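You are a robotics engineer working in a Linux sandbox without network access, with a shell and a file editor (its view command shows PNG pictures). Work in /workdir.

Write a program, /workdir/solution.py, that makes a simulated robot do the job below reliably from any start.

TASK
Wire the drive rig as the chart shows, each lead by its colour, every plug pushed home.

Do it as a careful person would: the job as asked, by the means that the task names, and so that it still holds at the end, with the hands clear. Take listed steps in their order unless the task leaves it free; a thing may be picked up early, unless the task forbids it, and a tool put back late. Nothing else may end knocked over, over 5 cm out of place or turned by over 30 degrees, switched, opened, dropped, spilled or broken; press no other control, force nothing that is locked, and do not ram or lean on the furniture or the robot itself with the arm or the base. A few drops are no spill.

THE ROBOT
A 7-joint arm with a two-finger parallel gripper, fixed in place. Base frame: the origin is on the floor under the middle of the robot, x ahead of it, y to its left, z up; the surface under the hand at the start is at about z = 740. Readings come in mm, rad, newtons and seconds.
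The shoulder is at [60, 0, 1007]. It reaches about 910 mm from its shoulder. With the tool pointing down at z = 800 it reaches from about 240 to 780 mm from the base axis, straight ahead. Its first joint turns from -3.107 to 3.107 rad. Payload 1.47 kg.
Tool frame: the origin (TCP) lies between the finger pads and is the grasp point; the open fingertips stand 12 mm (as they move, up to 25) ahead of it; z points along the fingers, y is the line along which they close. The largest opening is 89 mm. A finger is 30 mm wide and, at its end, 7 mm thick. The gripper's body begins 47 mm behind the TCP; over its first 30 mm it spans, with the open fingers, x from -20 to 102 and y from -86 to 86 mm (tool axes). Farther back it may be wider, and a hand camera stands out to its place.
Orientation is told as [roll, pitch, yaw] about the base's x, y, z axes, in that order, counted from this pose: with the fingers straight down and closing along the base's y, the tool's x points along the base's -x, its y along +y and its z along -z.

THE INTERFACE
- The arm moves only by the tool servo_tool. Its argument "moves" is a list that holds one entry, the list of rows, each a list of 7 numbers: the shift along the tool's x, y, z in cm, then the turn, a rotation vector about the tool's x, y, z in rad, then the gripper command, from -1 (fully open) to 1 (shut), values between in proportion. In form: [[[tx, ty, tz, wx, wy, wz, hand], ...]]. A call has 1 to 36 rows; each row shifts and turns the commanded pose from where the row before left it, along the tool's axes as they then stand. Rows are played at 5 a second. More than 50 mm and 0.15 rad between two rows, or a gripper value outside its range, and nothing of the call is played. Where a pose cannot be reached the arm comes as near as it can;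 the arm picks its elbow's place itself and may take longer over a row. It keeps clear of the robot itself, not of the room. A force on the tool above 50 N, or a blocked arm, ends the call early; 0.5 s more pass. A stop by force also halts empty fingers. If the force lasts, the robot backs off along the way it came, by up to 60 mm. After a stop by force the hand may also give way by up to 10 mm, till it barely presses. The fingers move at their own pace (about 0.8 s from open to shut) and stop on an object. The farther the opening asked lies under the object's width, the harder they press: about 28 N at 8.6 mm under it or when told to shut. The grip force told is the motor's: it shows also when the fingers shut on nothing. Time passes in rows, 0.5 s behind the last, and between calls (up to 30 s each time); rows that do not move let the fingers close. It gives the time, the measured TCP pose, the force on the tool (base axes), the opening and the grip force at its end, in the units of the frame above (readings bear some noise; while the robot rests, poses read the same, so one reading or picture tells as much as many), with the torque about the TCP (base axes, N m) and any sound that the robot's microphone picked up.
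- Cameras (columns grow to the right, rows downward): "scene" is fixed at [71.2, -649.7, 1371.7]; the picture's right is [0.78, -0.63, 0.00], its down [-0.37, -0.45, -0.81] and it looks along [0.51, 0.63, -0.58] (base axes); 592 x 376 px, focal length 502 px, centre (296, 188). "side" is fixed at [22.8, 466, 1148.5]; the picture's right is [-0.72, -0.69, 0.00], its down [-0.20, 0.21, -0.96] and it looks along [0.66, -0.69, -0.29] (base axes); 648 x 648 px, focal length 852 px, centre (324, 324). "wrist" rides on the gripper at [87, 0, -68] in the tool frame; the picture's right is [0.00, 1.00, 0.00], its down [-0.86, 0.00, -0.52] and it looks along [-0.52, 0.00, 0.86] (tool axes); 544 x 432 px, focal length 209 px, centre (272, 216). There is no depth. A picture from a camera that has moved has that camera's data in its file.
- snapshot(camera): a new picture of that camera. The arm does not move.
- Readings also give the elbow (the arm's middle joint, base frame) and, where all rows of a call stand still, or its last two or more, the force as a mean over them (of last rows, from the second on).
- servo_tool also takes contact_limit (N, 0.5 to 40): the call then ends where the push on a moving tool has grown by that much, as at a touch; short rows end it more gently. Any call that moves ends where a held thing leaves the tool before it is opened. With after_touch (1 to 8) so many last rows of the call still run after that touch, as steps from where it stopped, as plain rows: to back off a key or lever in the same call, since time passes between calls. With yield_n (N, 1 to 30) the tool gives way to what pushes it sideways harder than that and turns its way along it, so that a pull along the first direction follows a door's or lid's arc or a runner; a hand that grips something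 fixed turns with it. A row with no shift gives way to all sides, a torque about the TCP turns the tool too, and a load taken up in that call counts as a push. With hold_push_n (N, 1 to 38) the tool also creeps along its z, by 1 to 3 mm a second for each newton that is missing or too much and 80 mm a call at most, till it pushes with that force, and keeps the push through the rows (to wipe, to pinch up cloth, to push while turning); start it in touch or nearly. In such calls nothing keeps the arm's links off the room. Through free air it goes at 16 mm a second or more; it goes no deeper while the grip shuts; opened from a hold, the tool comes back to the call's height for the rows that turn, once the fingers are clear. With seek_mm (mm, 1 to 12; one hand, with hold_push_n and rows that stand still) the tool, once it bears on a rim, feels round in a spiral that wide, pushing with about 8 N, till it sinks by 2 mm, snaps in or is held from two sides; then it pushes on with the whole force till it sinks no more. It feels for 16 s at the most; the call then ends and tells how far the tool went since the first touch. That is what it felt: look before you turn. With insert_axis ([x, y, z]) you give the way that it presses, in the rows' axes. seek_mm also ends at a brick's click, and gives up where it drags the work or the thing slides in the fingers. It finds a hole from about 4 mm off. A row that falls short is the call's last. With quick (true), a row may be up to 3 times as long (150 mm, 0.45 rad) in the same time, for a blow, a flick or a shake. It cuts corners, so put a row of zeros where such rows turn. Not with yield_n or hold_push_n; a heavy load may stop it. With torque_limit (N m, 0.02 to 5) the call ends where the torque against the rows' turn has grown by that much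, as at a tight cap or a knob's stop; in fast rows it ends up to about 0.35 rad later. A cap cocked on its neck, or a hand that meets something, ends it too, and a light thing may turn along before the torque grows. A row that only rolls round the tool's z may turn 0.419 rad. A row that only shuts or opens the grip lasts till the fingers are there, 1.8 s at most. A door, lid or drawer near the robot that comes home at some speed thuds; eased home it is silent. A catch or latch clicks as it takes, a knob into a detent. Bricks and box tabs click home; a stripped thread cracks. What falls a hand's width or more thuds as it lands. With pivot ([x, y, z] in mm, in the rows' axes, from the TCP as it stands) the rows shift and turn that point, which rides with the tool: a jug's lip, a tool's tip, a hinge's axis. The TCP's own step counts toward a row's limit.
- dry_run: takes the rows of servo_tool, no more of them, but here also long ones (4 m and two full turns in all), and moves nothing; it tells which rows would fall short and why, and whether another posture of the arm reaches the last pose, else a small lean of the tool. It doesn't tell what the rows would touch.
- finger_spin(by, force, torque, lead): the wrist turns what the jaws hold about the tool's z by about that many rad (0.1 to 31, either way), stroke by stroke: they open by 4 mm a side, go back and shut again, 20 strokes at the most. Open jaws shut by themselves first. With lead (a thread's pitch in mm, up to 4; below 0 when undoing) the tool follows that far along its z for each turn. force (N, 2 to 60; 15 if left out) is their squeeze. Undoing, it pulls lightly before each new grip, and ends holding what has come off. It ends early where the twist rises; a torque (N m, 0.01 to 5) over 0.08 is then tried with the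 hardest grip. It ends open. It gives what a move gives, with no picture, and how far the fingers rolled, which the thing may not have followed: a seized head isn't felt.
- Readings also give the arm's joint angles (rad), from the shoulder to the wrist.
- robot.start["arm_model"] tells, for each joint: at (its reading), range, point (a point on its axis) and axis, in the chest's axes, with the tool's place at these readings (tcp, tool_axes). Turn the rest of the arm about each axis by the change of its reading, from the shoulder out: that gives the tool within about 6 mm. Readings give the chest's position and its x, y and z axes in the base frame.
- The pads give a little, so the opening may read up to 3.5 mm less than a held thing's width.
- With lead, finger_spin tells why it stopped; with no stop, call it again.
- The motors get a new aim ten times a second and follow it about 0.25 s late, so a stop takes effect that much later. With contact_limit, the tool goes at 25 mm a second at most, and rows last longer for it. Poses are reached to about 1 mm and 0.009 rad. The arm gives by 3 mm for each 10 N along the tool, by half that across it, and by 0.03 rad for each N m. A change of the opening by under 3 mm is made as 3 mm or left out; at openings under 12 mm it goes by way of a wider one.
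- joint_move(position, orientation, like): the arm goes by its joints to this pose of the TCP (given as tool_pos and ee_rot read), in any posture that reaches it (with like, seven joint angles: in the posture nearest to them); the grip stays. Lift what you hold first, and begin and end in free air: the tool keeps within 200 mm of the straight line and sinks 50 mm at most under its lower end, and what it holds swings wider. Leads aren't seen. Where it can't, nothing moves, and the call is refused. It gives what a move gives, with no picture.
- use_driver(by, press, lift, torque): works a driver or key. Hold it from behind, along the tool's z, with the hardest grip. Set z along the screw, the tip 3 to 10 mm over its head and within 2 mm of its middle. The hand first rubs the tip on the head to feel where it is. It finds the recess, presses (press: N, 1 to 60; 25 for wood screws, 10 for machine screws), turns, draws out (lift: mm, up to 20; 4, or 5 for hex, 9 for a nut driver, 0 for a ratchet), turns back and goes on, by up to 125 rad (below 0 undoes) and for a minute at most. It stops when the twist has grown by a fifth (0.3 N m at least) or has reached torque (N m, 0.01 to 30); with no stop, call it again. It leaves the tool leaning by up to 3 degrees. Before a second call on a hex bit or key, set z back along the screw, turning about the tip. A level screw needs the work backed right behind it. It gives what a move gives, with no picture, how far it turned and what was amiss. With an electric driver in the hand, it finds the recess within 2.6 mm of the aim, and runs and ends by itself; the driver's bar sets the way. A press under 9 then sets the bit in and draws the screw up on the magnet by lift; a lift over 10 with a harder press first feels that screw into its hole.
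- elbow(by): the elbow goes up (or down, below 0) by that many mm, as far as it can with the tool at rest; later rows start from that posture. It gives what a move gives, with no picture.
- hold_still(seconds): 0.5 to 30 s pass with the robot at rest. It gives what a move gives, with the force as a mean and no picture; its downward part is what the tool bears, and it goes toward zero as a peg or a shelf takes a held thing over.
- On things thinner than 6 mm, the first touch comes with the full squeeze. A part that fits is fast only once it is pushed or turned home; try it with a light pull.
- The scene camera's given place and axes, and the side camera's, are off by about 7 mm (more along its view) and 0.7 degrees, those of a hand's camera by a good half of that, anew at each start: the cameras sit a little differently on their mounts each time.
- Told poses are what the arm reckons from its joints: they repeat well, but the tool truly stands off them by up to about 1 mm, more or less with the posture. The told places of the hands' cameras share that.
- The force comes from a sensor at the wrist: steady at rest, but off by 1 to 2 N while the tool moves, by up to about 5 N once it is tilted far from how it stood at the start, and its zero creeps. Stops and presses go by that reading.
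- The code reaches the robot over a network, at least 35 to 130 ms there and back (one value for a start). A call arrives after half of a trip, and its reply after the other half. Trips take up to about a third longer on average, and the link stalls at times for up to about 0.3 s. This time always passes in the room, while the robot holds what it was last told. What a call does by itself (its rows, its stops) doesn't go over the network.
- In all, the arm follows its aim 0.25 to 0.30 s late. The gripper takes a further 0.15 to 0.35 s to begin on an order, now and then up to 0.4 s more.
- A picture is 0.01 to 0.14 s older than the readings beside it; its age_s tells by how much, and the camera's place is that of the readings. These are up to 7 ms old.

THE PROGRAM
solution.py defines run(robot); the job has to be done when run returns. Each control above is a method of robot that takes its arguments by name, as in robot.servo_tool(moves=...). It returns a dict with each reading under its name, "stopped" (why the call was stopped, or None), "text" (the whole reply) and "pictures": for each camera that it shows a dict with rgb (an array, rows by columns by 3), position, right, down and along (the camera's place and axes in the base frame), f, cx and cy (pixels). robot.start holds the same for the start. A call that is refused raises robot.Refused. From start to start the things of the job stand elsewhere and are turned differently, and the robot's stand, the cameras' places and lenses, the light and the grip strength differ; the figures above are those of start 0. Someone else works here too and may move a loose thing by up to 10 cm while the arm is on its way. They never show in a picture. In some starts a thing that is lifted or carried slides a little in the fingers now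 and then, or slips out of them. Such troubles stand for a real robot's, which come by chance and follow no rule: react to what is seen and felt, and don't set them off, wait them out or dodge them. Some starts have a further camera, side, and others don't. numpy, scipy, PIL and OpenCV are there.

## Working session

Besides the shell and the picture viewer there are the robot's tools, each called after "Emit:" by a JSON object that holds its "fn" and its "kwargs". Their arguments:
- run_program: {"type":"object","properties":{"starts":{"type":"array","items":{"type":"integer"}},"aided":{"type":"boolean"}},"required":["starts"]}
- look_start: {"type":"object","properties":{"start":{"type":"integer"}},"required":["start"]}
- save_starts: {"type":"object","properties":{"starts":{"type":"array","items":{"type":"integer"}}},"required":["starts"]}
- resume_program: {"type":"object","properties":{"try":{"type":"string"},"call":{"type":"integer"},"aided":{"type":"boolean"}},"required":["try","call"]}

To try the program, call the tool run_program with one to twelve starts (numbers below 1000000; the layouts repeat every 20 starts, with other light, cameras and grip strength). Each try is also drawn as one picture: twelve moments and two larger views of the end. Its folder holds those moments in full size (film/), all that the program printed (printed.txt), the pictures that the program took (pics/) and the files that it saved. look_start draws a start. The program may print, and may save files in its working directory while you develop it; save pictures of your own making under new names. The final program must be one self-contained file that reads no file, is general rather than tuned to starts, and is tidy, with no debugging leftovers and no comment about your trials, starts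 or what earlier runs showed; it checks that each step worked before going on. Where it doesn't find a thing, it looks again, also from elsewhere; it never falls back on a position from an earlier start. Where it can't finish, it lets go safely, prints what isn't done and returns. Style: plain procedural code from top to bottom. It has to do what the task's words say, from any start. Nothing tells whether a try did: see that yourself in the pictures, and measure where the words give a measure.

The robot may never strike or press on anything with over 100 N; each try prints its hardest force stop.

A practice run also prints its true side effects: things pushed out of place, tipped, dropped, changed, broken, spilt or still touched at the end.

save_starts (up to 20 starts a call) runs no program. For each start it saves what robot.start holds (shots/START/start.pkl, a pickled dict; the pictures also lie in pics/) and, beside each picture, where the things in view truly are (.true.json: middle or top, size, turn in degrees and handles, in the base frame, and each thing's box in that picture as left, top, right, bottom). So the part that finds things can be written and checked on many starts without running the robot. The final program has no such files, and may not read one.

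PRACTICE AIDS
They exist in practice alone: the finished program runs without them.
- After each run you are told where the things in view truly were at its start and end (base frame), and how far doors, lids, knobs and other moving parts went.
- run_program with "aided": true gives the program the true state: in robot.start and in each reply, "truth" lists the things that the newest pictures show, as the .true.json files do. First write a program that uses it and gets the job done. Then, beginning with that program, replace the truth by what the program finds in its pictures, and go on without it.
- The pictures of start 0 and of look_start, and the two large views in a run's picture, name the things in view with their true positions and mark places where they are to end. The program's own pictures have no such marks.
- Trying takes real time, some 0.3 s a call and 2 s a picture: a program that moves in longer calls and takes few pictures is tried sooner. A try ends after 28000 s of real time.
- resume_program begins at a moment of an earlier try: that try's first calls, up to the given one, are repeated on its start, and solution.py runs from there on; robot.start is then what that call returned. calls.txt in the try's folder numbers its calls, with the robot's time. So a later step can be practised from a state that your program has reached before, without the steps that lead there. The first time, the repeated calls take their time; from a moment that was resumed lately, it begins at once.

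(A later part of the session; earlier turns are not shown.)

Emit:
{"fn": "run_program", "kwargs": {"starts": [240,241,242,243,244,245,246,247,248,258], "aided": false}}

```text
start 240: the program ran to its end; ended at 1148 s after 486 calls; force stops 0; side effects: none; picture: runs/045_start240/film.png
truly, at the start (base frame, mm): blue rig lead middle [461.0, 9.0, 743.0]; blue plug middle [466.0, -117.0, 747.0], turned -167.0 degrees; blue plug middle [512.0, -106.0, 747.0], turned -167.0 degrees; red rig lead middle [733.0, 15.0, 743.0]; red plug middle [678.0, -95.0, 747.0], turned 165.0 degrees; red plug middle [724.0, -108.0, 747.0], turned 165.0 degrees; green rig lead middle [711.0, -355.0, 743.0]; green plug middle [728.0, -227.0, 747.0], turned -34.0 degrees; green plug middle [768.0, -254.0, 747.0], turned -34.0 degrees; orange rig lead middle [504.0, -376.0, 743.0]; orange plug middle [460.0, -266.0, 747.0], turned 23.0 degrees; orange plug middle [505.0, -247.0, 747.0], turned 23.0 degrees
truly, at the end (base frame, mm): blue rig lead middle [490.0, 16.0, 764.0]; blue plug middle [548.0, -133.0, 782.0], turned -90.0 degrees; blue plug middle [548.0, 135.0, 781.0], turned -90.0 degrees; red rig lead middle [431.0, -33.0, 758.0]; red plug middle [546.0, -91.0, 783.0], turned -90.0 degrees; red plug middle [546.0, -4.0, 781.0], turned -90.0 degrees; green rig lead middle [450.0, -323.0, 770.0]; green plug middle [548.0, -217.0, 782.0], turned -90.0 degrees; green plug middle [548.0, -356.0, 782.0], turned -90.0 degrees; orange rig lead middle [500.0, -366.0, 762.0]; orange plug middle [548.0, -259.0, 781.0], turned -90.0 degrees; orange plug middle [548.0, -404.0, 782.0], turned -90.0 degrees
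All four leads are plugged in.

start 241: the program ran to its end; ended at 717 s after 325 calls; force stops 0; side effects: none; picture: runs/045_start241/film.png
truly, at the start (base frame, mm): blue rig lead middle [338.0, 99.0, 743.0]; blue plug middle [335.0, -26.0, 747.0], turned -170.0 degrees; blue plug middle [382.0, -18.0, 747.0], turned -170.0 degrees; red rig lead middle [615.0, 165.0, 743.0]; red plug middle [591.0, 43.0, 747.0], turned 180.0 degrees; red plug middle [639.0, 43.0, 747.0], turned 180.0 degrees; green rig lead middle [627.0, -185.0, 743.0]; green plug middle [589.0, -65.0, 747.0], turned 7.0 degrees; green plug middle [637.0, -59.0, 747.0], turned 7.0 degrees; orange rig lead middle [301.0, -266.0, 743.0]; orange plug middle [324.0, -143.0, 747.0], turned -22.0 degrees; orange plug middle [368.0, -161.0, 747.0], turned -22.0 degrees
truly, at the end (base frame, mm): blue rig lead middle [353.0, 61.0, 770.0]; blue plug middle [448.0, -83.0, 782.0], turned 90.0 degrees; blue plug middle [449.0, 185.0, 782.0], turned -90.0 degrees; red rig lead middle [410.0, 60.0, 767.0]; red plug middle [446.0, -41.0, 781.0], turned -91.0 degrees; red plug middle [447.0, 46.0, 782.0], turned -91.0 degrees; green rig lead middle [426.0, -262.0, 767.0]; green plug middle [448.0, -167.0, 782.0], turned -90.0 degrees; green plug middle [448.0, -306.0, 782.0], turned -90.0 degrees; orange rig lead middle [331.0, -285.0, 757.0]; orange plug middle [448.0, -209.0, 782.0], turned -90.0 degrees; orange plug middle [448.0, -354.0, 782.0], turned -90.0 degrees
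All four leads are plugged in.

start 242: the program ran to its end; ended at 990 s after 399 calls; force stops 0; side effects: none; picture: runs/045_start242/film.png
truly, at the start (base frame, mm): blue rig lead middle [315.0, 202.0, 743.0]; blue plug middle [282.0, 81.0, 747.0], turned 176.0 degrees; blue plug middle [330.0, 78.0, 747.0], turned 176.0 degrees; red rig lead middle [514.0, 158.0, 743.0]; red plug middle [460.0, 47.0, 747.0], turned 165.0 degrees; red plug middle [507.0, 34.0, 747.0], turned 165.0 degrees; green rig lead middle [557.0, -226.0, 743.0]; green plug middle [470.0, -136.0, 747.0], turned 33.0 degrees; green plug middle [510.0, -110.0, 747.0], turned 33.0 degrees; orange rig lead middle [247.0, -162.0, 743.0]; orange plug middle [242.0, -37.0, 747.0], turned -9.0 degrees; orange plug middle [290.0, -45.0, 747.0], turned -9.0 degrees
truly, at the end (base frame, mm): blue rig lead middle [291.0, 167.0, 766.0]; blue plug middle [349.0, 17.0, 782.0], turned -90.0 degrees; blue plug middle [348.0, 285.0, 782.0], turned -90.0 degrees; red rig lead middle [264.0, 164.0, 775.0]; red plug middle [346.0, 60.0, 782.0], turned -92.0 degrees; red plug middle [346.0, 146.0, 783.0], turned -91.0 degrees; green rig lead middle [240.0, -158.0, 774.0]; green plug middle [348.0, -206.0, 782.0], turned 90.0 degrees; green plug middle [348.0, -67.0, 782.0], turned -91.0 degrees; orange rig lead middle [271.0, -211.0, 762.0]; orange plug middle [348.0, -109.0, 782.0], turned -90.0 degrees; orange plug middle [348.0, -254.0, 782.0], turned -90.0 degrees; wiring chart middle [711.0, -103.0, 873.0], turned -88.0 degrees
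All four leads are plugged in.

start 243: the program ran to its end; ended at 670 s after 290 calls; force stops 0; side effects: none; picture: runs/045_start243/film.png
truly, at the start (base frame, mm): blue rig lead middle [439.0, 153.0, 743.0]; blue plug middle [376.0, 45.0, 747.0], turned 161.0 degrees; blue plug middle [422.0, 29.0, 747.0], turned 161.0 degrees; red rig lead middle [719.0, 172.0, 743.0]; red plug middle [649.0, 70.0, 747.0], turned 157.0 degrees; red plug middle [693.0, 51.0, 747.0], turned 157.0 degrees; green rig lead middle [679.0, -250.0, 743.0]; green plug middle [661.0, -122.0, 747.0], turned -14.0 degrees; green plug middle [708.0, -134.0, 747.0], turned -14.0 degrees; orange rig lead middle [453.0, -191.0, 743.0]; orange plug middle [386.0, -94.0, 747.0], turned 37.0 degrees; orange plug middle [424.0, -66.0, 747.0], turned 37.0 degrees
truly, at the end (base frame, mm): blue rig lead middle [444.0, 169.0, 764.0]; blue plug middle [498.0, 17.0, 782.0], turned -90.0 degrees; blue plug middle [498.0, 285.0, 782.0], turned -90.0 degrees; red rig lead middle [474.0, 169.0, 771.0]; red plug middle [497.0, 59.0, 782.0], turned -91.0 degrees; red plug middle [496.0, 146.0, 783.0], turned -91.0 degrees; green rig lead middle [386.0, -161.0, 760.0]; green plug middle [498.0, -67.0, 782.0], turned -90.0 degrees; green plug middle [498.0, -206.0, 782.0], turned -90.0 degrees; orange rig lead middle [448.0, -214.0, 764.0]; orange plug middle [498.0, -109.0, 782.0], turned -90.0 degrees; orange plug middle [498.0, -254.0, 782.0], turned -90.0 degrees; wiring chart middle [853.0, -13.0, 873.0], turned -94.0 degrees
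All four leads are plugged in.

start 244: the program ran to its end; ended at 795 s after 347 calls; force stops 0; side effects: none; picture: runs/045_start244/film.png
truly, at the start (base frame, mm): blue rig lead middle [452.0, 50.0, 743.0]; blue plug middle [415.0, -70.0, 747.0], turned 174.0 degrees; blue plug middle [463.0, -74.0, 747.0], turned 174.0 degrees; red rig lead middle [633.0, 120.0, 743.0]; red plug middle [619.0, -3.0, 747.0], turned -175.0 degrees; red plug middle [667.0, 1.0, 747.0], turned -175.0 degrees; green rig lead middle [740.0, -241.0, 743.0]; green plug middle [682.0, -138.0, 747.0], turned 31.0 degrees; green plug middle [723.0, -113.0, 747.0], turned 31.0 degrees; orange rig lead middle [400.0, -338.0, 743.0]; orange plug middle [390.0, -213.0, 747.0], turned -6.0 degrees; orange plug middle [437.0, -218.0, 747.0], turned -6.0 degrees
truly, at the end (base frame, mm): blue rig lead middle [432.0, 19.0, 766.0]; blue plug middle [498.0, -133.0, 782.0], turned 90.0 degrees; blue plug middle [497.0, 135.0, 783.0], turned -90.0 degrees; red rig lead middle [464.0, 14.0, 764.0]; red plug middle [496.0, -91.0, 781.0], turned -91.0 degrees; red plug middle [496.0, -4.0, 783.0], turned -91.0 degrees; green rig lead middle [467.0, -313.0, 767.0]; green plug middle [498.0, -217.0, 782.0], turned -90.0 degrees; green plug middle [498.0, -356.0, 782.0], turned -90.0 degrees; orange rig lead middle [426.0, -368.0, 760.0]; orange plug middle [498.0, -259.0, 782.0], turned -90.0 degrees; orange plug middle [498.0, -404.0, 783.0], turned -91.0 degrees
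All four leads are plugged in.

start 245: the program ran to its end; ended at 920 s after 398 calls; force stops 0; side effects: none; picture: runs/045_start245/film.png
truly, at the start (base frame, mm): blue rig lead middle [384.0, 42.0, 743.0]; blue plug middle [422.0, -77.0, 747.0], turned -151.0 degrees; blue plug middle [464.0, -54.0, 747.0], turned -151.0 degrees; red rig lead middle [639.0, 39.0, 743.0]; red plug middle [606.0, -81.0, 747.0], turned 175.0 degrees; red plug middle [653.0, -84.0, 747.0], turned 175.0 degrees; green rig lead middle [647.0, -337.0, 743.0]; green plug middle [618.0, -211.0, 747.0], turned -12.0 degrees; green plug middle [665.0, -221.0, 747.0], turned -12.0 degrees; orange rig lead middle [470.0, -351.0, 743.0]; orange plug middle [434.0, -231.0, 747.0], turned 5.0 degrees; orange plug middle [482.0, -226.0, 747.0], turned 5.0 degrees
truly, at the end (base frame, mm): blue rig lead middle [397.0, 2.0, 761.0]; blue plug middle [498.0, -133.0, 782.0], turned -90.0 degrees; blue plug middle [499.0, 135.0, 782.0], turned -90.0 degrees; red rig lead middle [475.0, 20.0, 771.0]; red plug middle [497.0, -91.0, 782.0], turned -90.0 degrees; red plug middle [496.0, -4.0, 783.0], turned -91.0 degrees; green rig lead middle [386.0, -308.0, 759.0]; green plug middle [498.0, -217.0, 782.0], turned -90.0 degrees; green plug middle [498.0, -356.0, 782.0], turned -90.0 degrees; orange rig lead middle [414.0, -368.0, 770.0]; orange plug middle [497.0, -260.0, 782.0], turned 91.0 degrees; orange plug middle [498.0, -404.0, 782.0], turned -91.0 degrees
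All four leads are plugged in.

start 246: the program ran to its end; ended at 703 s after 323 calls; force stops 0; side effects: none; picture: runs/045_start246/film.png
truly, at the start (base frame, mm): blue rig lead middle [373.0, 111.0, 743.0]; blue plug middle [323.0, 6.0, 747.0], turned 151.0 degrees; blue plug middle [365.0, -17.0, 747.0], turned 151.0 degrees; red rig lead middle [564.0, 72.0, 743.0]; red plug middle [555.0, -55.0, 747.0], turned -160.0 degrees; red plug middle [600.0, -39.0, 747.0], turned -160.0 degrees; green rig lead middle [542.0, -295.0, 743.0]; green plug middle [526.0, -168.0, 747.0], turned -26.0 degrees; green plug middle [569.0, -189.0, 747.0], turned -26.0 degrees; orange rig lead middle [346.0, -378.0, 743.0]; orange plug middle [319.0, -255.0, 747.0], turned 1.0 degrees; orange plug middle [367.0, -254.0, 747.0], turned 1.0 degrees
truly, at the end (base frame, mm): blue rig lead middle [340.0, 65.0, 765.0]; blue plug middle [398.0, -83.0, 782.0], turned -90.0 degrees; blue plug middle [398.0, 185.0, 782.0], turned -90.0 degrees; red rig lead middle [371.0, 67.0, 765.0]; red plug middle [396.0, -41.0, 781.0], turned -91.0 degrees; red plug middle [396.0, 46.0, 781.0], turned -90.0 degrees; green rig lead middle [291.0, -269.0, 762.0]; green plug middle [398.0, -167.0, 782.0], turned -90.0 degrees; green plug middle [398.0, -306.0, 782.0], turned -90.0 degrees; orange rig lead middle [282.0, -288.0, 758.0]; orange plug middle [398.0, -209.0, 782.0], turned -90.0 degrees; orange plug middle [398.0, -354.0, 782.0], turned -90.0 degrees
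All four leads are plugged in.

start 247: the program ran to its end; ended at 858 s after 369 calls; force stops 0; side effects: none; picture: runs/045_start247/film.png
truly, at the start (base frame, mm): blue rig lead middle [282.0, -95.0, 743.0]; blue plug middle [291.0, -220.0, 747.0], turned -164.0 degrees; blue plug middle [337.0, -207.0, 747.0], turned -164.0 degrees; red rig lead middle [585.0, -37.0, 743.0]; red plug middle [544.0, -154.0, 747.0], turned 172.0 degrees; red plug middle [592.0, -161.0, 747.0], turned 172.0 degrees; green rig lead middle [588.0, -404.0, 743.0]; green plug middle [524.0, -296.0, 747.0], turned 20.0 degrees; green plug middle [569.0, -280.0, 747.0], turned 20.0 degrees; orange rig lead middle [366.0, -461.0, 743.0]; orange plug middle [331.0, -341.0, 747.0], turned 5.0 degrees; orange plug middle [378.0, -336.0, 747.0], turned 5.0 degrees; wiring chart middle [790.0, -109.0, 873.0], turned -101.0 degrees
truly, at the end (base frame, mm): blue rig lead middle [298.0, -47.0, 760.0]; blue plug middle [398.0, -183.0, 782.0], turned -90.0 degrees; blue plug middle [398.0, 85.0, 782.0], turned -89.0 degrees; red rig lead middle [375.0, -30.0, 770.0]; red plug middle [397.0, -141.0, 782.0], turned -91.0 degrees; red plug middle [396.0, -54.0, 782.0], turned -91.0 degrees; green rig lead middle [333.0, -379.0, 777.0]; green plug middle [398.0, -267.0, 782.0], turned -90.0 degrees; green plug middle [398.0, -406.0, 782.0], turned -90.0 degrees; orange rig lead middle [284.0, -393.0, 760.0]; orange plug middle [397.0, -309.0, 782.0], turned -90.0 degrees; orange plug middle [398.0, -454.0, 782.0], turned -91.0 degrees
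All four leads are plugged in.

start 248: the program ran to its end; ended at 715 s after 323 calls; force stops 0; side effects: none; picture: runs/045_start248/film.png
truly, at the start (base frame, mm): blue rig lead middle [362.0, 32.0, 743.0]; blue plug middle [399.0, -88.0, 747.0], turned -152.0 degrees; blue plug middle [441.0, -66.0, 747.0], turned -152.0 degrees; red rig lead middle [628.0, 197.0, 743.0]; red plug middle [604.0, 73.0, 747.0], turned -168.0 degrees; red plug middle [651.0, 83.0, 747.0], turned -168.0 degrees; green rig lead middle [629.0, -152.0, 743.0]; green plug middle [642.0, -27.0, 747.0], turned -16.0 degrees; green plug middle [688.0, -40.0, 747.0], turned -17.0 degrees; orange rig lead middle [466.0, -308.0, 743.0]; orange plug middle [429.0, -197.0, 747.0], turned 20.0 degrees; orange plug middle [474.0, -180.0, 747.0], turned 20.0 degrees
truly, at the end (base frame, mm): blue rig lead middle [397.0, 101.0, 761.0]; blue plug middle [498.0, -33.0, 782.0], turned -90.0 degrees; blue plug middle [498.0, 234.0, 782.0], turned -89.0 degrees; red rig lead middle [383.0, 58.0, 774.0]; red plug middle [496.0, 96.0, 782.0], turned 89.0 degrees; red plug middle [496.0, 9.0, 782.0], turned -91.0 degrees; green rig lead middle [474.0, -214.0, 766.0]; green plug middle [498.0, -117.0, 782.0], turned -90.0 degrees; green plug middle [498.0, -256.0, 782.0], turned -90.0 degrees; orange rig lead middle [439.0, -272.0, 765.0]; orange plug middle [498.0, -159.0, 782.0], turned -90.0 degrees; orange plug middle [498.0, -304.0, 782.0], turned -90.0 degrees
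All four leads are plugged in.

start 258: the program ran to its end; ended at 857 s after 400 calls; force stops 0; side effects: none; picture: runs/045_start258/film.png
truly, at the start (base frame, mm): blue rig lead middle [307.0, -39.0, 743.0]; blue plug middle [345.0, -159.0, 747.0], turned -151.0 degrees; blue plug middle [387.0, -136.0, 747.0], turned -151.0 degrees; red rig lead middle [685.0, -40.0, 743.0]; red plug middle [616.0, -133.0, 747.0], turned 141.0 degrees; red plug middle [653.0, -163.0, 747.0], turned 141.0 degrees; green rig lead middle [619.0, -371.0, 743.0]; green plug middle [607.0, -243.0, 747.0], turned -18.0 degrees; green plug middle [653.0, -258.0, 747.0], turned -18.0 degrees; orange rig lead middle [333.0, -412.0, 743.0]; orange plug middle [333.0, -287.0, 747.0], turned -11.0 degrees; orange plug middle [381.0, -297.0, 747.0], turned -11.0 degrees
truly, at the end (base frame, mm): blue rig lead middle [347.0, -51.0, 759.0]; blue plug middle [448.0, -183.0, 781.0], turned -90.0 degrees; blue plug middle [448.0, 85.0, 782.0], turned -89.0 degrees; red rig lead middle [413.0, -40.0, 760.0]; red plug middle [446.0, -141.0, 782.0], turned -92.0 degrees; red plug middle [447.0, -54.0, 782.0], turned -90.0 degrees; green rig lead middle [416.0, -280.0, 792.0]; green plug middle [448.0, -267.0, 782.0], turned -91.0 degrees; green plug middle [448.0, -406.0, 782.0], turned 89.0 degrees; orange rig lead middle [335.0, -392.0, 761.0]; orange plug middle [448.0, -309.0, 782.0], turned -90.0 degrees; orange plug middle [448.0, -454.0, 782.0], turned -90.0 degrees
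All four leads are plugged in.
```

View /workdir/runs/045_start258/film.png

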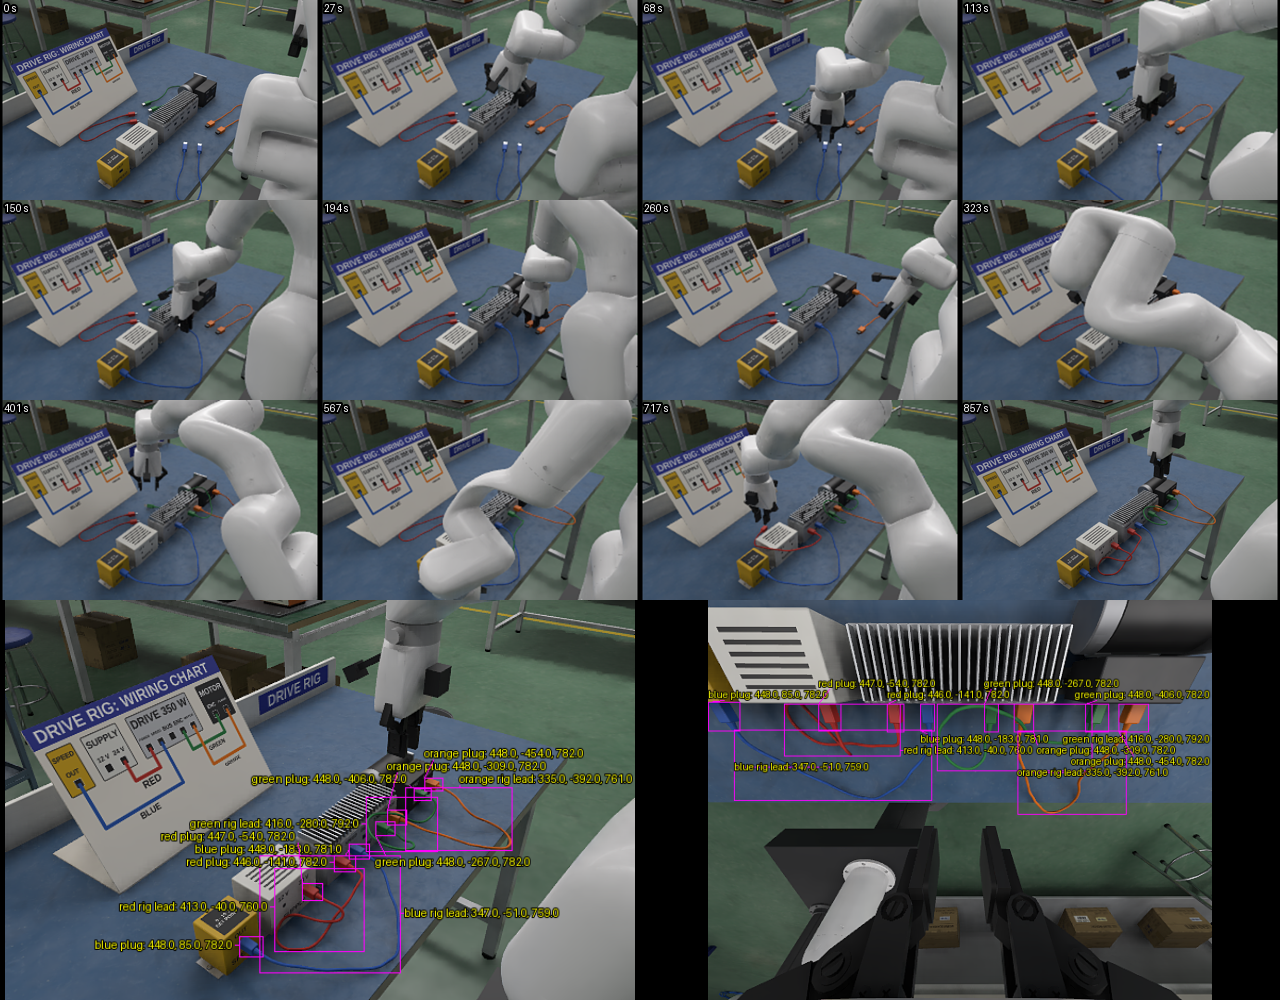

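```bash
cd /workdir && sed -n 1,420p solution.py
```

```text
"""Wire the drive rig as its chart shows.

The wrist camera is calibrated on the scene, the rig is measured by its sockets, and each plug is
found by fitting a model to its outline, gripped from above and pushed home.
Lengths are in mm, angles in rad, and poses are 4 x 4 matrices.
"""
from contextlib import suppress
from itertools import combinations, product
from types import SimpleNamespace

import cv2
import numpy as np
from numpy.linalg import inv, norm
from scipy.optimize import least_squares
from scipy.spatial.transform import Rotation

# The chart: the two sockets that each lead joins.
WIRING = {
    "blue": ("speed OUT", "drive SPEED"),
    "orange": ("motor POWER", "drive MOTOR"),
    "green": ("drive ENC", "motor ENC"),
    "red": ("drive POWER", "supply 24 V"),
}

# The rig, in its own frame: the origin is on the table under the drive's BUS socket,
# x points into the front panels and y along them. Sockets are (y, width, height).
TABLE_Z = 740.0
SOCKET_Z = 42.0
SOCKETS = {
    "speed OUT": (310.8, 13, 9), "supply 12 V": (219.5, 6, 6), "supply 24 V": (171.0, 6, 6),
    "drive POWER": (84.5, 6, 6), "drive SPEED": (42.0, 13, 9), "drive BUS": (0.0, 13, 9),
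    "drive ENC": (-42.0, 13, 9), "drive MOTOR": (-84.5, 15, 8),
    "motor ENC": (-180.5, 13, 9), "motor POWER": (-228.5, 15, 8),
}
UNITS = np.array([  # boxes: lowest and highest corner
    [[0, 276, 0], [56, 346, 72]], [[0, 140, 0], [80, 250, 74]],
    [[0, -110, 0], [70, 110, 72]], [[2, -108, 0], [68, 108, 85]],
    [[0, -257, 0], [45, -152, 72]], [[45, -272, 0], [115, -138, 70]],
    [[58, -272, 0], [102, -138, 80]], [[72, -305, 0], [90, -272, 55]],
], float)
GAPS = (263.0, 125.0, -131.0)  # between the units, along y
CHART_LEAN, CHART_HEIGHT = 0.3, 290.0

# A plug, in its own frame: the origin is the middle of its body, x points to its nose.
# Sizes are (length, width, height).
BODY = {"blue": (25, 15, 14), "green": (25, 15, 14), "orange": (25, 20, 14), "red": (25, 15, 14)}
NOSE = {"blue": [(11.7, 12, 8), (1.8, 10.5, 3)], "green": [(11.7, 12, 8), (1.8, 10.5, 3)],
        "orange": [(12, 14, 7)], "red": [(10, 5.5, 5.5)]}
ROUNDING = 1.8
TAIL = (-25.0, 0.0, 0.0)
CORD_REACH = 375.0  # from tail to tail, with a little slack
GOOD_MATCH = 0.8

# The robot.
DOWN = np.diag([-1.0, 1.0, -1.0])
SHOULDER = np.array([60.0, 0.0, 1007.0])
STAND_FRONT, STAND_SIDES = 163.0, (-140.0, 220.0)
FULL_OPENING = 89.0
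FINGER_TIP = 25.0
ARM_GIVE = 0.5  # mm for each newton of a level push
TRAVEL_HEIGHT, CARRY_HEIGHT = 160.0, 135.0
TABLE_CHROMA = np.array([-0.21, 0.2])


# ---------------------------------------------------------------- geometry

def pose(position=(0, 0, 0), angles=(0, 0, 0)):
    """The pose, or stack of poses, with this position and (roll, pitch, yaw)."""
    turn = Rotation.from_euler("xyz", angles).as_matrix()
    result = np.zeros(np.broadcast_shapes(np.shape(position)[:-1], turn.shape[:-2]) + (4, 4))
    result[..., :3, :3], result[..., :3, 3], result[..., 3, 3] = turn, position, 1
    return result


def apply(frame, points):
    """Points given in a frame, or in a stack of frames, in the axes that the frame stands in."""
    shift = frame[..., None, :3, 3] if frame.ndim > 2 else frame[:3, 3]
    return np.asarray(points, float) @ np.swapaxes(frame[..., :3, :3], -1, -2) + shift


def unit(vectors):
    return vectors / np.maximum(norm(vectors, axis=-1, keepdims=True), 1e-9)


def wrap(angle):
    return (angle + np.pi) % (2 * np.pi) - np.pi


def heading(frame):
    return np.arctan2(frame[..., 1, 0], frame[..., 0, 0])


def grid(xs, ys, zs):
    return np.stack(np.meshgrid(xs, ys, zs, indexing="ij"), -1).reshape(-1, 3).astype(float)


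def box_distance(points, boxes):
    """Distance of each point from the nearest box, below zero inside it."""
    nearest = np.full(points.shape[:-1], np.inf)
    for low, high in boxes:
        beyond = np.maximum(low - points, points - high)
        nearest = np.minimum(nearest, norm(np.maximum(beyond, 0), axis=-1) + np.minimum(beyond.max(-1), 0))
    return nearest


def hidden(eye, points, boxes):
    """Whether a box stands between the eye and each point."""
    result = np.zeros(points.shape[:-1], bool)
    way = points - eye + 1e-6
    for low, high in boxes:
        first, second = (low - eye) / way, (high - eye) / way
        enter, leave = np.minimum(first, second).max(-1), np.maximum(first, second).min(-1)
        result |= (enter < leave) & (enter < 1) & (leave > 0)
    return result


def climb(score, starts, spread, rounds=30, size=60):
    """Improve each start by an evolution strategy; return the best result and its score."""
    random = np.random.default_rng(0)
    mean = np.array(starts, float)
    count, dims = mean.shape
    shape = np.tile(np.diag(np.square(spread, dtype=float)), (count, 1, 1))
    for _ in range(rounds):
        root = np.linalg.cholesky(shape + 1e-12 * np.eye(dims))
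        steps = random.normal(size=(count, size, dims)) @ np.swapaxes(root, 1, 2)
        scores = score((mean[:, None] + steps).reshape(-1, dims)).reshape(count, size)
        best = np.take_along_axis(steps, np.argsort(-scores)[:, :size // 5, None], 1)
        shape = 0.5 * shape + 0.5 * np.swapaxes(best, 1, 2) @ best / best.shape[1]
        mean += best.mean(1)
    scores = score(mean)
    return mean[np.argmax(scores)], scores.max()


# ---------------------------------------------------------------- moving the arm

def hand_pose(position, yaw, lean=(0, 0, 0)):
    """A pose of the tool: fingers down, turned by yaw, then leant by a level rotation vector."""
    result = pose(position, (0, 0, yaw))
    result[:3, :3] = Rotation.from_rotvec(lean).as_matrix() @ result[:3, :3] @ DOWN
    return result


def yaw_and_lean(tool):
    axis = np.cross([0, 0, -1], tool[:3, 2])
    lean = unit(axis) * np.arctan2(norm(axis), -tool[2, 2])
    return heading(Rotation.from_rotvec(-lean).as_matrix() @ tool[:3, :3] @ DOWN), lean


def bearing(tool):
    return np.arctan2(tool[1, 3] - SHOULDER[1], tool[0, 3] - SHOULDER[0])


def wrist_angle(tool):
    """About where the last joint stands at this pose."""
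    return wrap(np.pi + bearing(tool) - yaw_and_lean(tool)[0])


def within_reach(tool):
    """Whether the arm's sixth joint would lie neither too far from the shoulder nor too near."""
    axis = tool[:3, 2]
    flange = tool[:3, 3] - 247 * axis - SHOULDER
    joint = flange - 76 * unit(flange - axis * (flange @ axis))
    return 115 < norm(joint) < 638 and norm(flange[:2]) > 185


def shifted(frame, by):
    return pose(by) @ frame


def note(job, reply):
    job.reading = reply
    job.tool = pose(reply["tool_pos"], reply["ee_rot"])
    job.tool[:3, :3] = job.tool[:3, :3] @ DOWN
    return reply


def path_between(start, goal, step, turn=None):
    """Poses from start to goal, at most one row apart."""
    (yaw, lean), (end_yaw, end_lean) = yaw_and_lean(start), yaw_and_lean(goal)
    turn = wrap(end_yaw - yaw) if turn is None else turn
    way = goal[:3, 3] - start[:3, 3]
    count = int(np.ceil(max(norm(way) / step, (abs(turn) + norm(end_lean - lean)) / 0.14, 1)))
    return [hand_pose(start[:3, 3] + part * way, yaw + part * turn, lean + part * (end_lean - lean))
            for part in np.linspace(0, 1, count + 1)]


def rows_along(job, path):
    steps = [inv(before) @ after for before, after in zip(path, path[1:])]
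    return [[*(step[:3, 3] / 10).tolist(), *Rotation.from_matrix(step[:3, :3]).as_rotvec().tolist(), job.grip]
            for step in steps]


def heard(job, sound):
    return sound in str(job.reading.get("heard"))


def fell_short(reply):
    return "short by" in reply["text"]


def follow(job, path, limit=None):
    """Run along a path that begins at the tool; False if a touch, a stop or the arm's reach ended it."""
    rows = rows_along(job, path + path[-1:])
    options = {"contact_limit": limit} if limit else {}
    for first in range(0, len(rows), 36):
        note(job, job.robot.servo_tool(moves=[rows[first:first + 36]], **options))
        if heard(job, "pop"):  # some plug has come loose
            job.doubted |= job.plugged
        if job.reading["stopped"] or fell_short(job.reading):
            return False
    return True


def move(job, goal, step=40, limit=None):
    return follow(job, path_between(job.tool, goal, step), limit)


def glide(job, start, goal, step, limit):
    """Take out what error is left at the start, then go straight on to the goal."""
    return follow(job, path_between(job.tool, start, 10)[:-1] + path_between(start, goal, step), limit)


def route(job, goal, height, step=40):
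    """A path that rises to the height, crosses over clear of the chart, turning the way the wrist has room for,
    and comes down."""
    start, joint = job.tool, job.reading["joint angles"][6]
    turn = joint + wrap(wrist_angle(start) - joint) - wrist_angle(goal) + bearing(goal) - bearing(start)
    stops = [shifted(end, (0, 0, max(0, job.rig[2, 3] + height - end[2, 3]))) for end in (start, goal)]
    if job.chart is not None and abs(turn) > 0.2:
        room = [-apply(inv(job.chart), stop[:3, 3])[0] for stop in stops]
        stops[1:1] = [shifted(stop, job.rig[:3, 0] * min(0, gap - 115)) for stop, gap in zip(stops, room)]
    stops = [start, *stops, goal]
    path = [start]
    for index, (before, after) in enumerate(zip(stops, stops[1:])):
        if index == len(stops) // 2 - 1:
            path += path_between(before, after, step, turn)[1:]
        elif not np.allclose(before, after):
            path += path_between(before, after, step)[1:]
    return path


def travel(job, goal):
    return follow(job, route(job, goal, TRAVEL_HEIGHT))


def ease_posture(job):
    """Bring the arm upright again if it is stuck or its first joint has wandered far from the hand's bearing."""
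    if fell_short(job.reading) or abs(job.reading["joint angles"][0] - bearing(job.tool)) > 1.5:
        rest = hand_pose((min(430, job.rig[0, 3] - 20), 0, TABLE_Z + 340), np.pi)
        if not travel(job, rest):  # the hand can't rise while it is close to the shoulder or leans toward it
            outward = (job.tool[:3, 3] - SHOULDER) * [1, 1, 0]
            position = job.tool[:3, 3] + unit(outward) * max(0, 230 - norm(outward))
            move(job, hand_pose(position, yaw_and_lean(job.tool)[0]), 10, 10)
            travel(job, rest)
        with suppress(job.robot.Refused):
            note(job, job.robot.joint_move(position=job.reading["tool_pos"], orientation=job.reading["ee_rot"],
                                           like=[0, -0.3, 0, 2, 0, 1.4, 0]))


def set_opening(job, width):
    job.grip = 1 - 2 * width / FULL_OPENING
    note(job, job.robot.servo_tool(moves=[[[0, 0, 0, 0, 0, 0, job.grip]] * 2]))


# ---------------------------------------------------------------- pictures

def make_view(job, picture):
    axes = Rotation.from_matrix(np.array([picture["right"], picture["down"], picture["along"]]).T)
    told = np.eye(4)
    told[:3, :3], told[:3, 3] = axes.as_matrix(), picture["position"]
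    return SimpleNamespace(rgb=np.asarray(picture["rgb"], np.float32), told=told, camera=told @ job.mount_error,
                           focal=picture["f"], centre=np.array([picture["cx"], picture["cy"]]) - 0.5, tool=job.tool)


def look(job):
    view = make_view(job, job.robot.snapshot(camera="wrist")["pictures"]["wrist"])
    job.recent_views = job.recent_views[-4:] + [view]
    return view


def look_from(job, goal):
    travel(job, goal)
    return look(job)


def to_pixels(view, local):
    """Pixels of points given in the camera's axes; far outside the picture for those behind it."""
    depth = local[..., 2:]
    return np.where(depth > 5, local[..., :2] * view.focal / np.maximum(depth, 5) + view.centre, -1000)


def project(view, points):
    return to_pixels(view, apply(inv(view.camera), points))


def rays(view, pixels):
    flat = (pixels - view.centre) / view.focal
    return unit(np.concatenate([flat, np.ones_like(flat[..., :1])], -1))


def sample(image, pixels, blank=0.0, method=cv2.INTER_LINEAR):
    """The image's values at an array of pixels."""
    flat = pixels.reshape(-1, 2).astype(np.float32)
    padded = np.resize(flat, (len(flat) // 256 + 1, 256, 2))
    values = cv2.remap(image, padded, None, method, borderValue=(blank,) * 4)
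    return values.reshape((-1,) + image.shape[2:])[:len(flat)].reshape(pixels.shape[:-1] + image.shape[2:])


def chroma(rgb):
    """The logarithms of red over green and of blue over green."""
    level = np.log(cv2.GaussianBlur(rgb, (0, 0), 0.6) + 4)
    return level[..., [0, 2]] - level[..., 1:2]


def ramp(values, none, full):
    return np.clip((values - none) / (full - none), 0, 1)


def colour_map(job, view, colour):
    """How far each pixel has the colour, from 0 to 1."""
    red, blue = np.moveaxis(chroma(view.rgb) - job.colour_cast, -1, 0)
    if colour == "blue":
        match = ramp(blue + 0.6 * red, 0.14, 0.25) * ramp(red, -0.08, -0.18)
    elif colour == "green":
        match = ramp(red + blue, -0.54, -0.74) * ramp(blue, -0.05, -0.22) * ramp(red, 0.05, -0.15)
    elif colour == "red":
        match = ramp(red, 0.3, 0.7) * ramp(blue + 0.3 * red, -0.2, 0.0)
    elif colour == "orange":
        match = ramp(red, 0.12, 0.32) * ramp(blue + 0.3 * red, -0.1, -0.3) * ramp(blue + 3.5 * red, -0.2, 0.2)
    elif colour == "yellow":
        match = ramp(red, -0.05, 0.05) * ramp(blue + 3.5 * red, 0.2, -0.1)
    elif colour == "grey":
        match = ramp(np.hypot(red, blue), 0.22, 0.12)
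    else:
        match = ramp(np.hypot(red - TABLE_CHROMA[0], blue - TABLE_CHROMA[1]), 0.22, 0.12)
    return match.astype(np.float32)


def measure_colour_cast(job, views, points):
    """The camera's colour cast, from the commonest bluish colour at these points of the table."""
    seen = np.concatenate([sample(chroma(view.rgb), project(view, points), np.nan) for view in views])
    typical = np.median(seen[seen[:, 1] - seen[:, 0] > 0.2], 0)
    job.colour_cast = np.nan_to_num(typical - TABLE_CHROMA)


# ---------------------------------------------------------------- the rig and the chart

def spot_rig(job, view):
    """The rig's rough pose from the colours of its tops, and how well they match."""
    measure_colour_cast(job, [view], grid(np.arange(350, 750, 10), np.arange(-500, 300, 10), [TABLE_Z]))
    grey, table = colour_map(job, view, "grey"), colour_map(job, view, "table")
    light = view.rgb.mean(-1) / np.median(view.rgb.mean(-1)[table > 0.5])
    marks = [
        (colour_map(job, view, "yellow"), np.r_[grid([3, 53], range(280, 346, 12), [72]),
                                                grid(range(4, 56, 12), [279, 343], [72])]),
        (grey * ramp(light, 1.1, 1.5), grid([4, 76], range(144, 250, 17), [74])),
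        (grey, grid([4, 35, 66], range(-105, 110, 30), [80])),
        (1 - table, grid([4, 40], range(-252, -152, 24), [72])),
        (table, np.r_[grid([-14], range(-250, 350, 50), [0]), grid([10, 45], [366], [72])]),
        (table, np.r_[grid([90], range(-100, 110, 50), [85]), grid([95], range(150, 350, 48), [74])]),
    ]

    def score(numbers):
        rigs = pose(np.c_[numbers[:, :2], np.full(len(numbers), TABLE_Z)], numbers[:, 2:] * [0, 0, 1])
        return np.mean([sample(image, project(view, apply(rigs, points))).mean(1) for image, points in marks], 0)

    tries = grid(np.arange(280, 720, 8), np.arange(-520, 250, 8), np.arange(-0.3, 0.31, 0.06))
    (x, y, yaw), match = climb(score, tries[np.argsort(-score(tries))[:4]], (5, 5, 0.03), 15)
    return pose((x, y, TABLE_Z), (0, 0, yaw)), match


def find_rig(job):
    """Look over the table from high up until the rig is seen."""
    for x, y in ((480, -100), (480, 120), (420, -320), (580, -100)):
        view = look_from(job, hand_pose((x, y, 1100), np.arctan2(y, x - SHOULDER[0]) + 0.3))
        rig, match = spot_rig(job, view)
        if match > 0.65:
            job.rig = rig
            return True
    return False


def survey(job):
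    """Pictures of the rig from all sides; the first four look at its front panels."""
    stations = [((-55, -130, 110), 0.7, (0, 0, 0)), ((-55, 30, 110), 0.9, (0, 0.3, 0)),
                ((-45, 290, 120), 0.4, (0.25, 0, 0)), ((-50, 200, 135), -0.7, (0, 0, 0)),
                ((0, 20, 160), -1.5, (0, -0.3, 0)), ((70, 160, 200), np.pi, (0, -0.35, 0)),
                ((70, -110, 200), np.pi, (0, -0.35, 0)), ((-20, -60, 150), 2.0, (-0.3, 0, 0))]
    views = {}
    for index in (0, 1, 2, 7, 6, 5, 4, 3):
        views[index] = look_from(job, job.rig @ hand_pose(*stations[index]))
    return [views[index] for index in sorted(views)]


def match_features(job, views):
    """Pairs of rays that meet, from features matched on the table, the panels and the tops."""
    sift, pairs = cv2.SIFT_create(contrastThreshold=0.02), []
    planes = [((-170, 380, 5), (0, -0.7, 0), (0.7, 0, 0), (980, 600)),
              ((0, 360, 95), (0, -0.5, 0), (0, 0, -0.5), (1280, 200)),
              ((-20, 370, 73), (0, -0.5, 0), (0.5, 0, 0), (1300, 260))]
    for corner, right, down, (width, height) in planes:
        steps = np.array([right, down])
        spots = apply(job.rig, corner + np.stack(np.meshgrid(range(width), range(height)), -1) @ steps)
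        found = []
        for index, view in enumerate(views):
            flat = sample(view.rgb.mean(-1) + 1, project(view, spots), method=cv2.INTER_CUBIC)
            inside = cv2.erode(np.uint8(flat > 0), np.ones((15, 15)))
            keys, marks = sift.detectAndCompute(np.uint8(np.clip(flat * 105 / np.median(view.rgb), 0, 255)), inside)
            if len(keys) > 2:
                places = np.array([key.pt for key in keys]) - 0.25
                found.append((index, places, marks, rays(view, project(view, apply(job.rig, corner + places @ steps)))))
        for (one, places, marks, ways), (other, places2, marks2, ways2) in combinations(found, 2):
            for best, next_best in cv2.BFMatcher().knnMatch(marks, marks2, k=2):
                here, there = best.queryIdx, best.trainIdx
                if best.distance < 0.7 * next_best.distance and norm(places[here] - places2[there]) < 50:
                    pairs.append([one, other, *ways[here], *ways2[there]])
    return np.array(pairs).reshape(-1, 8)


def calibrate(job, views):
```

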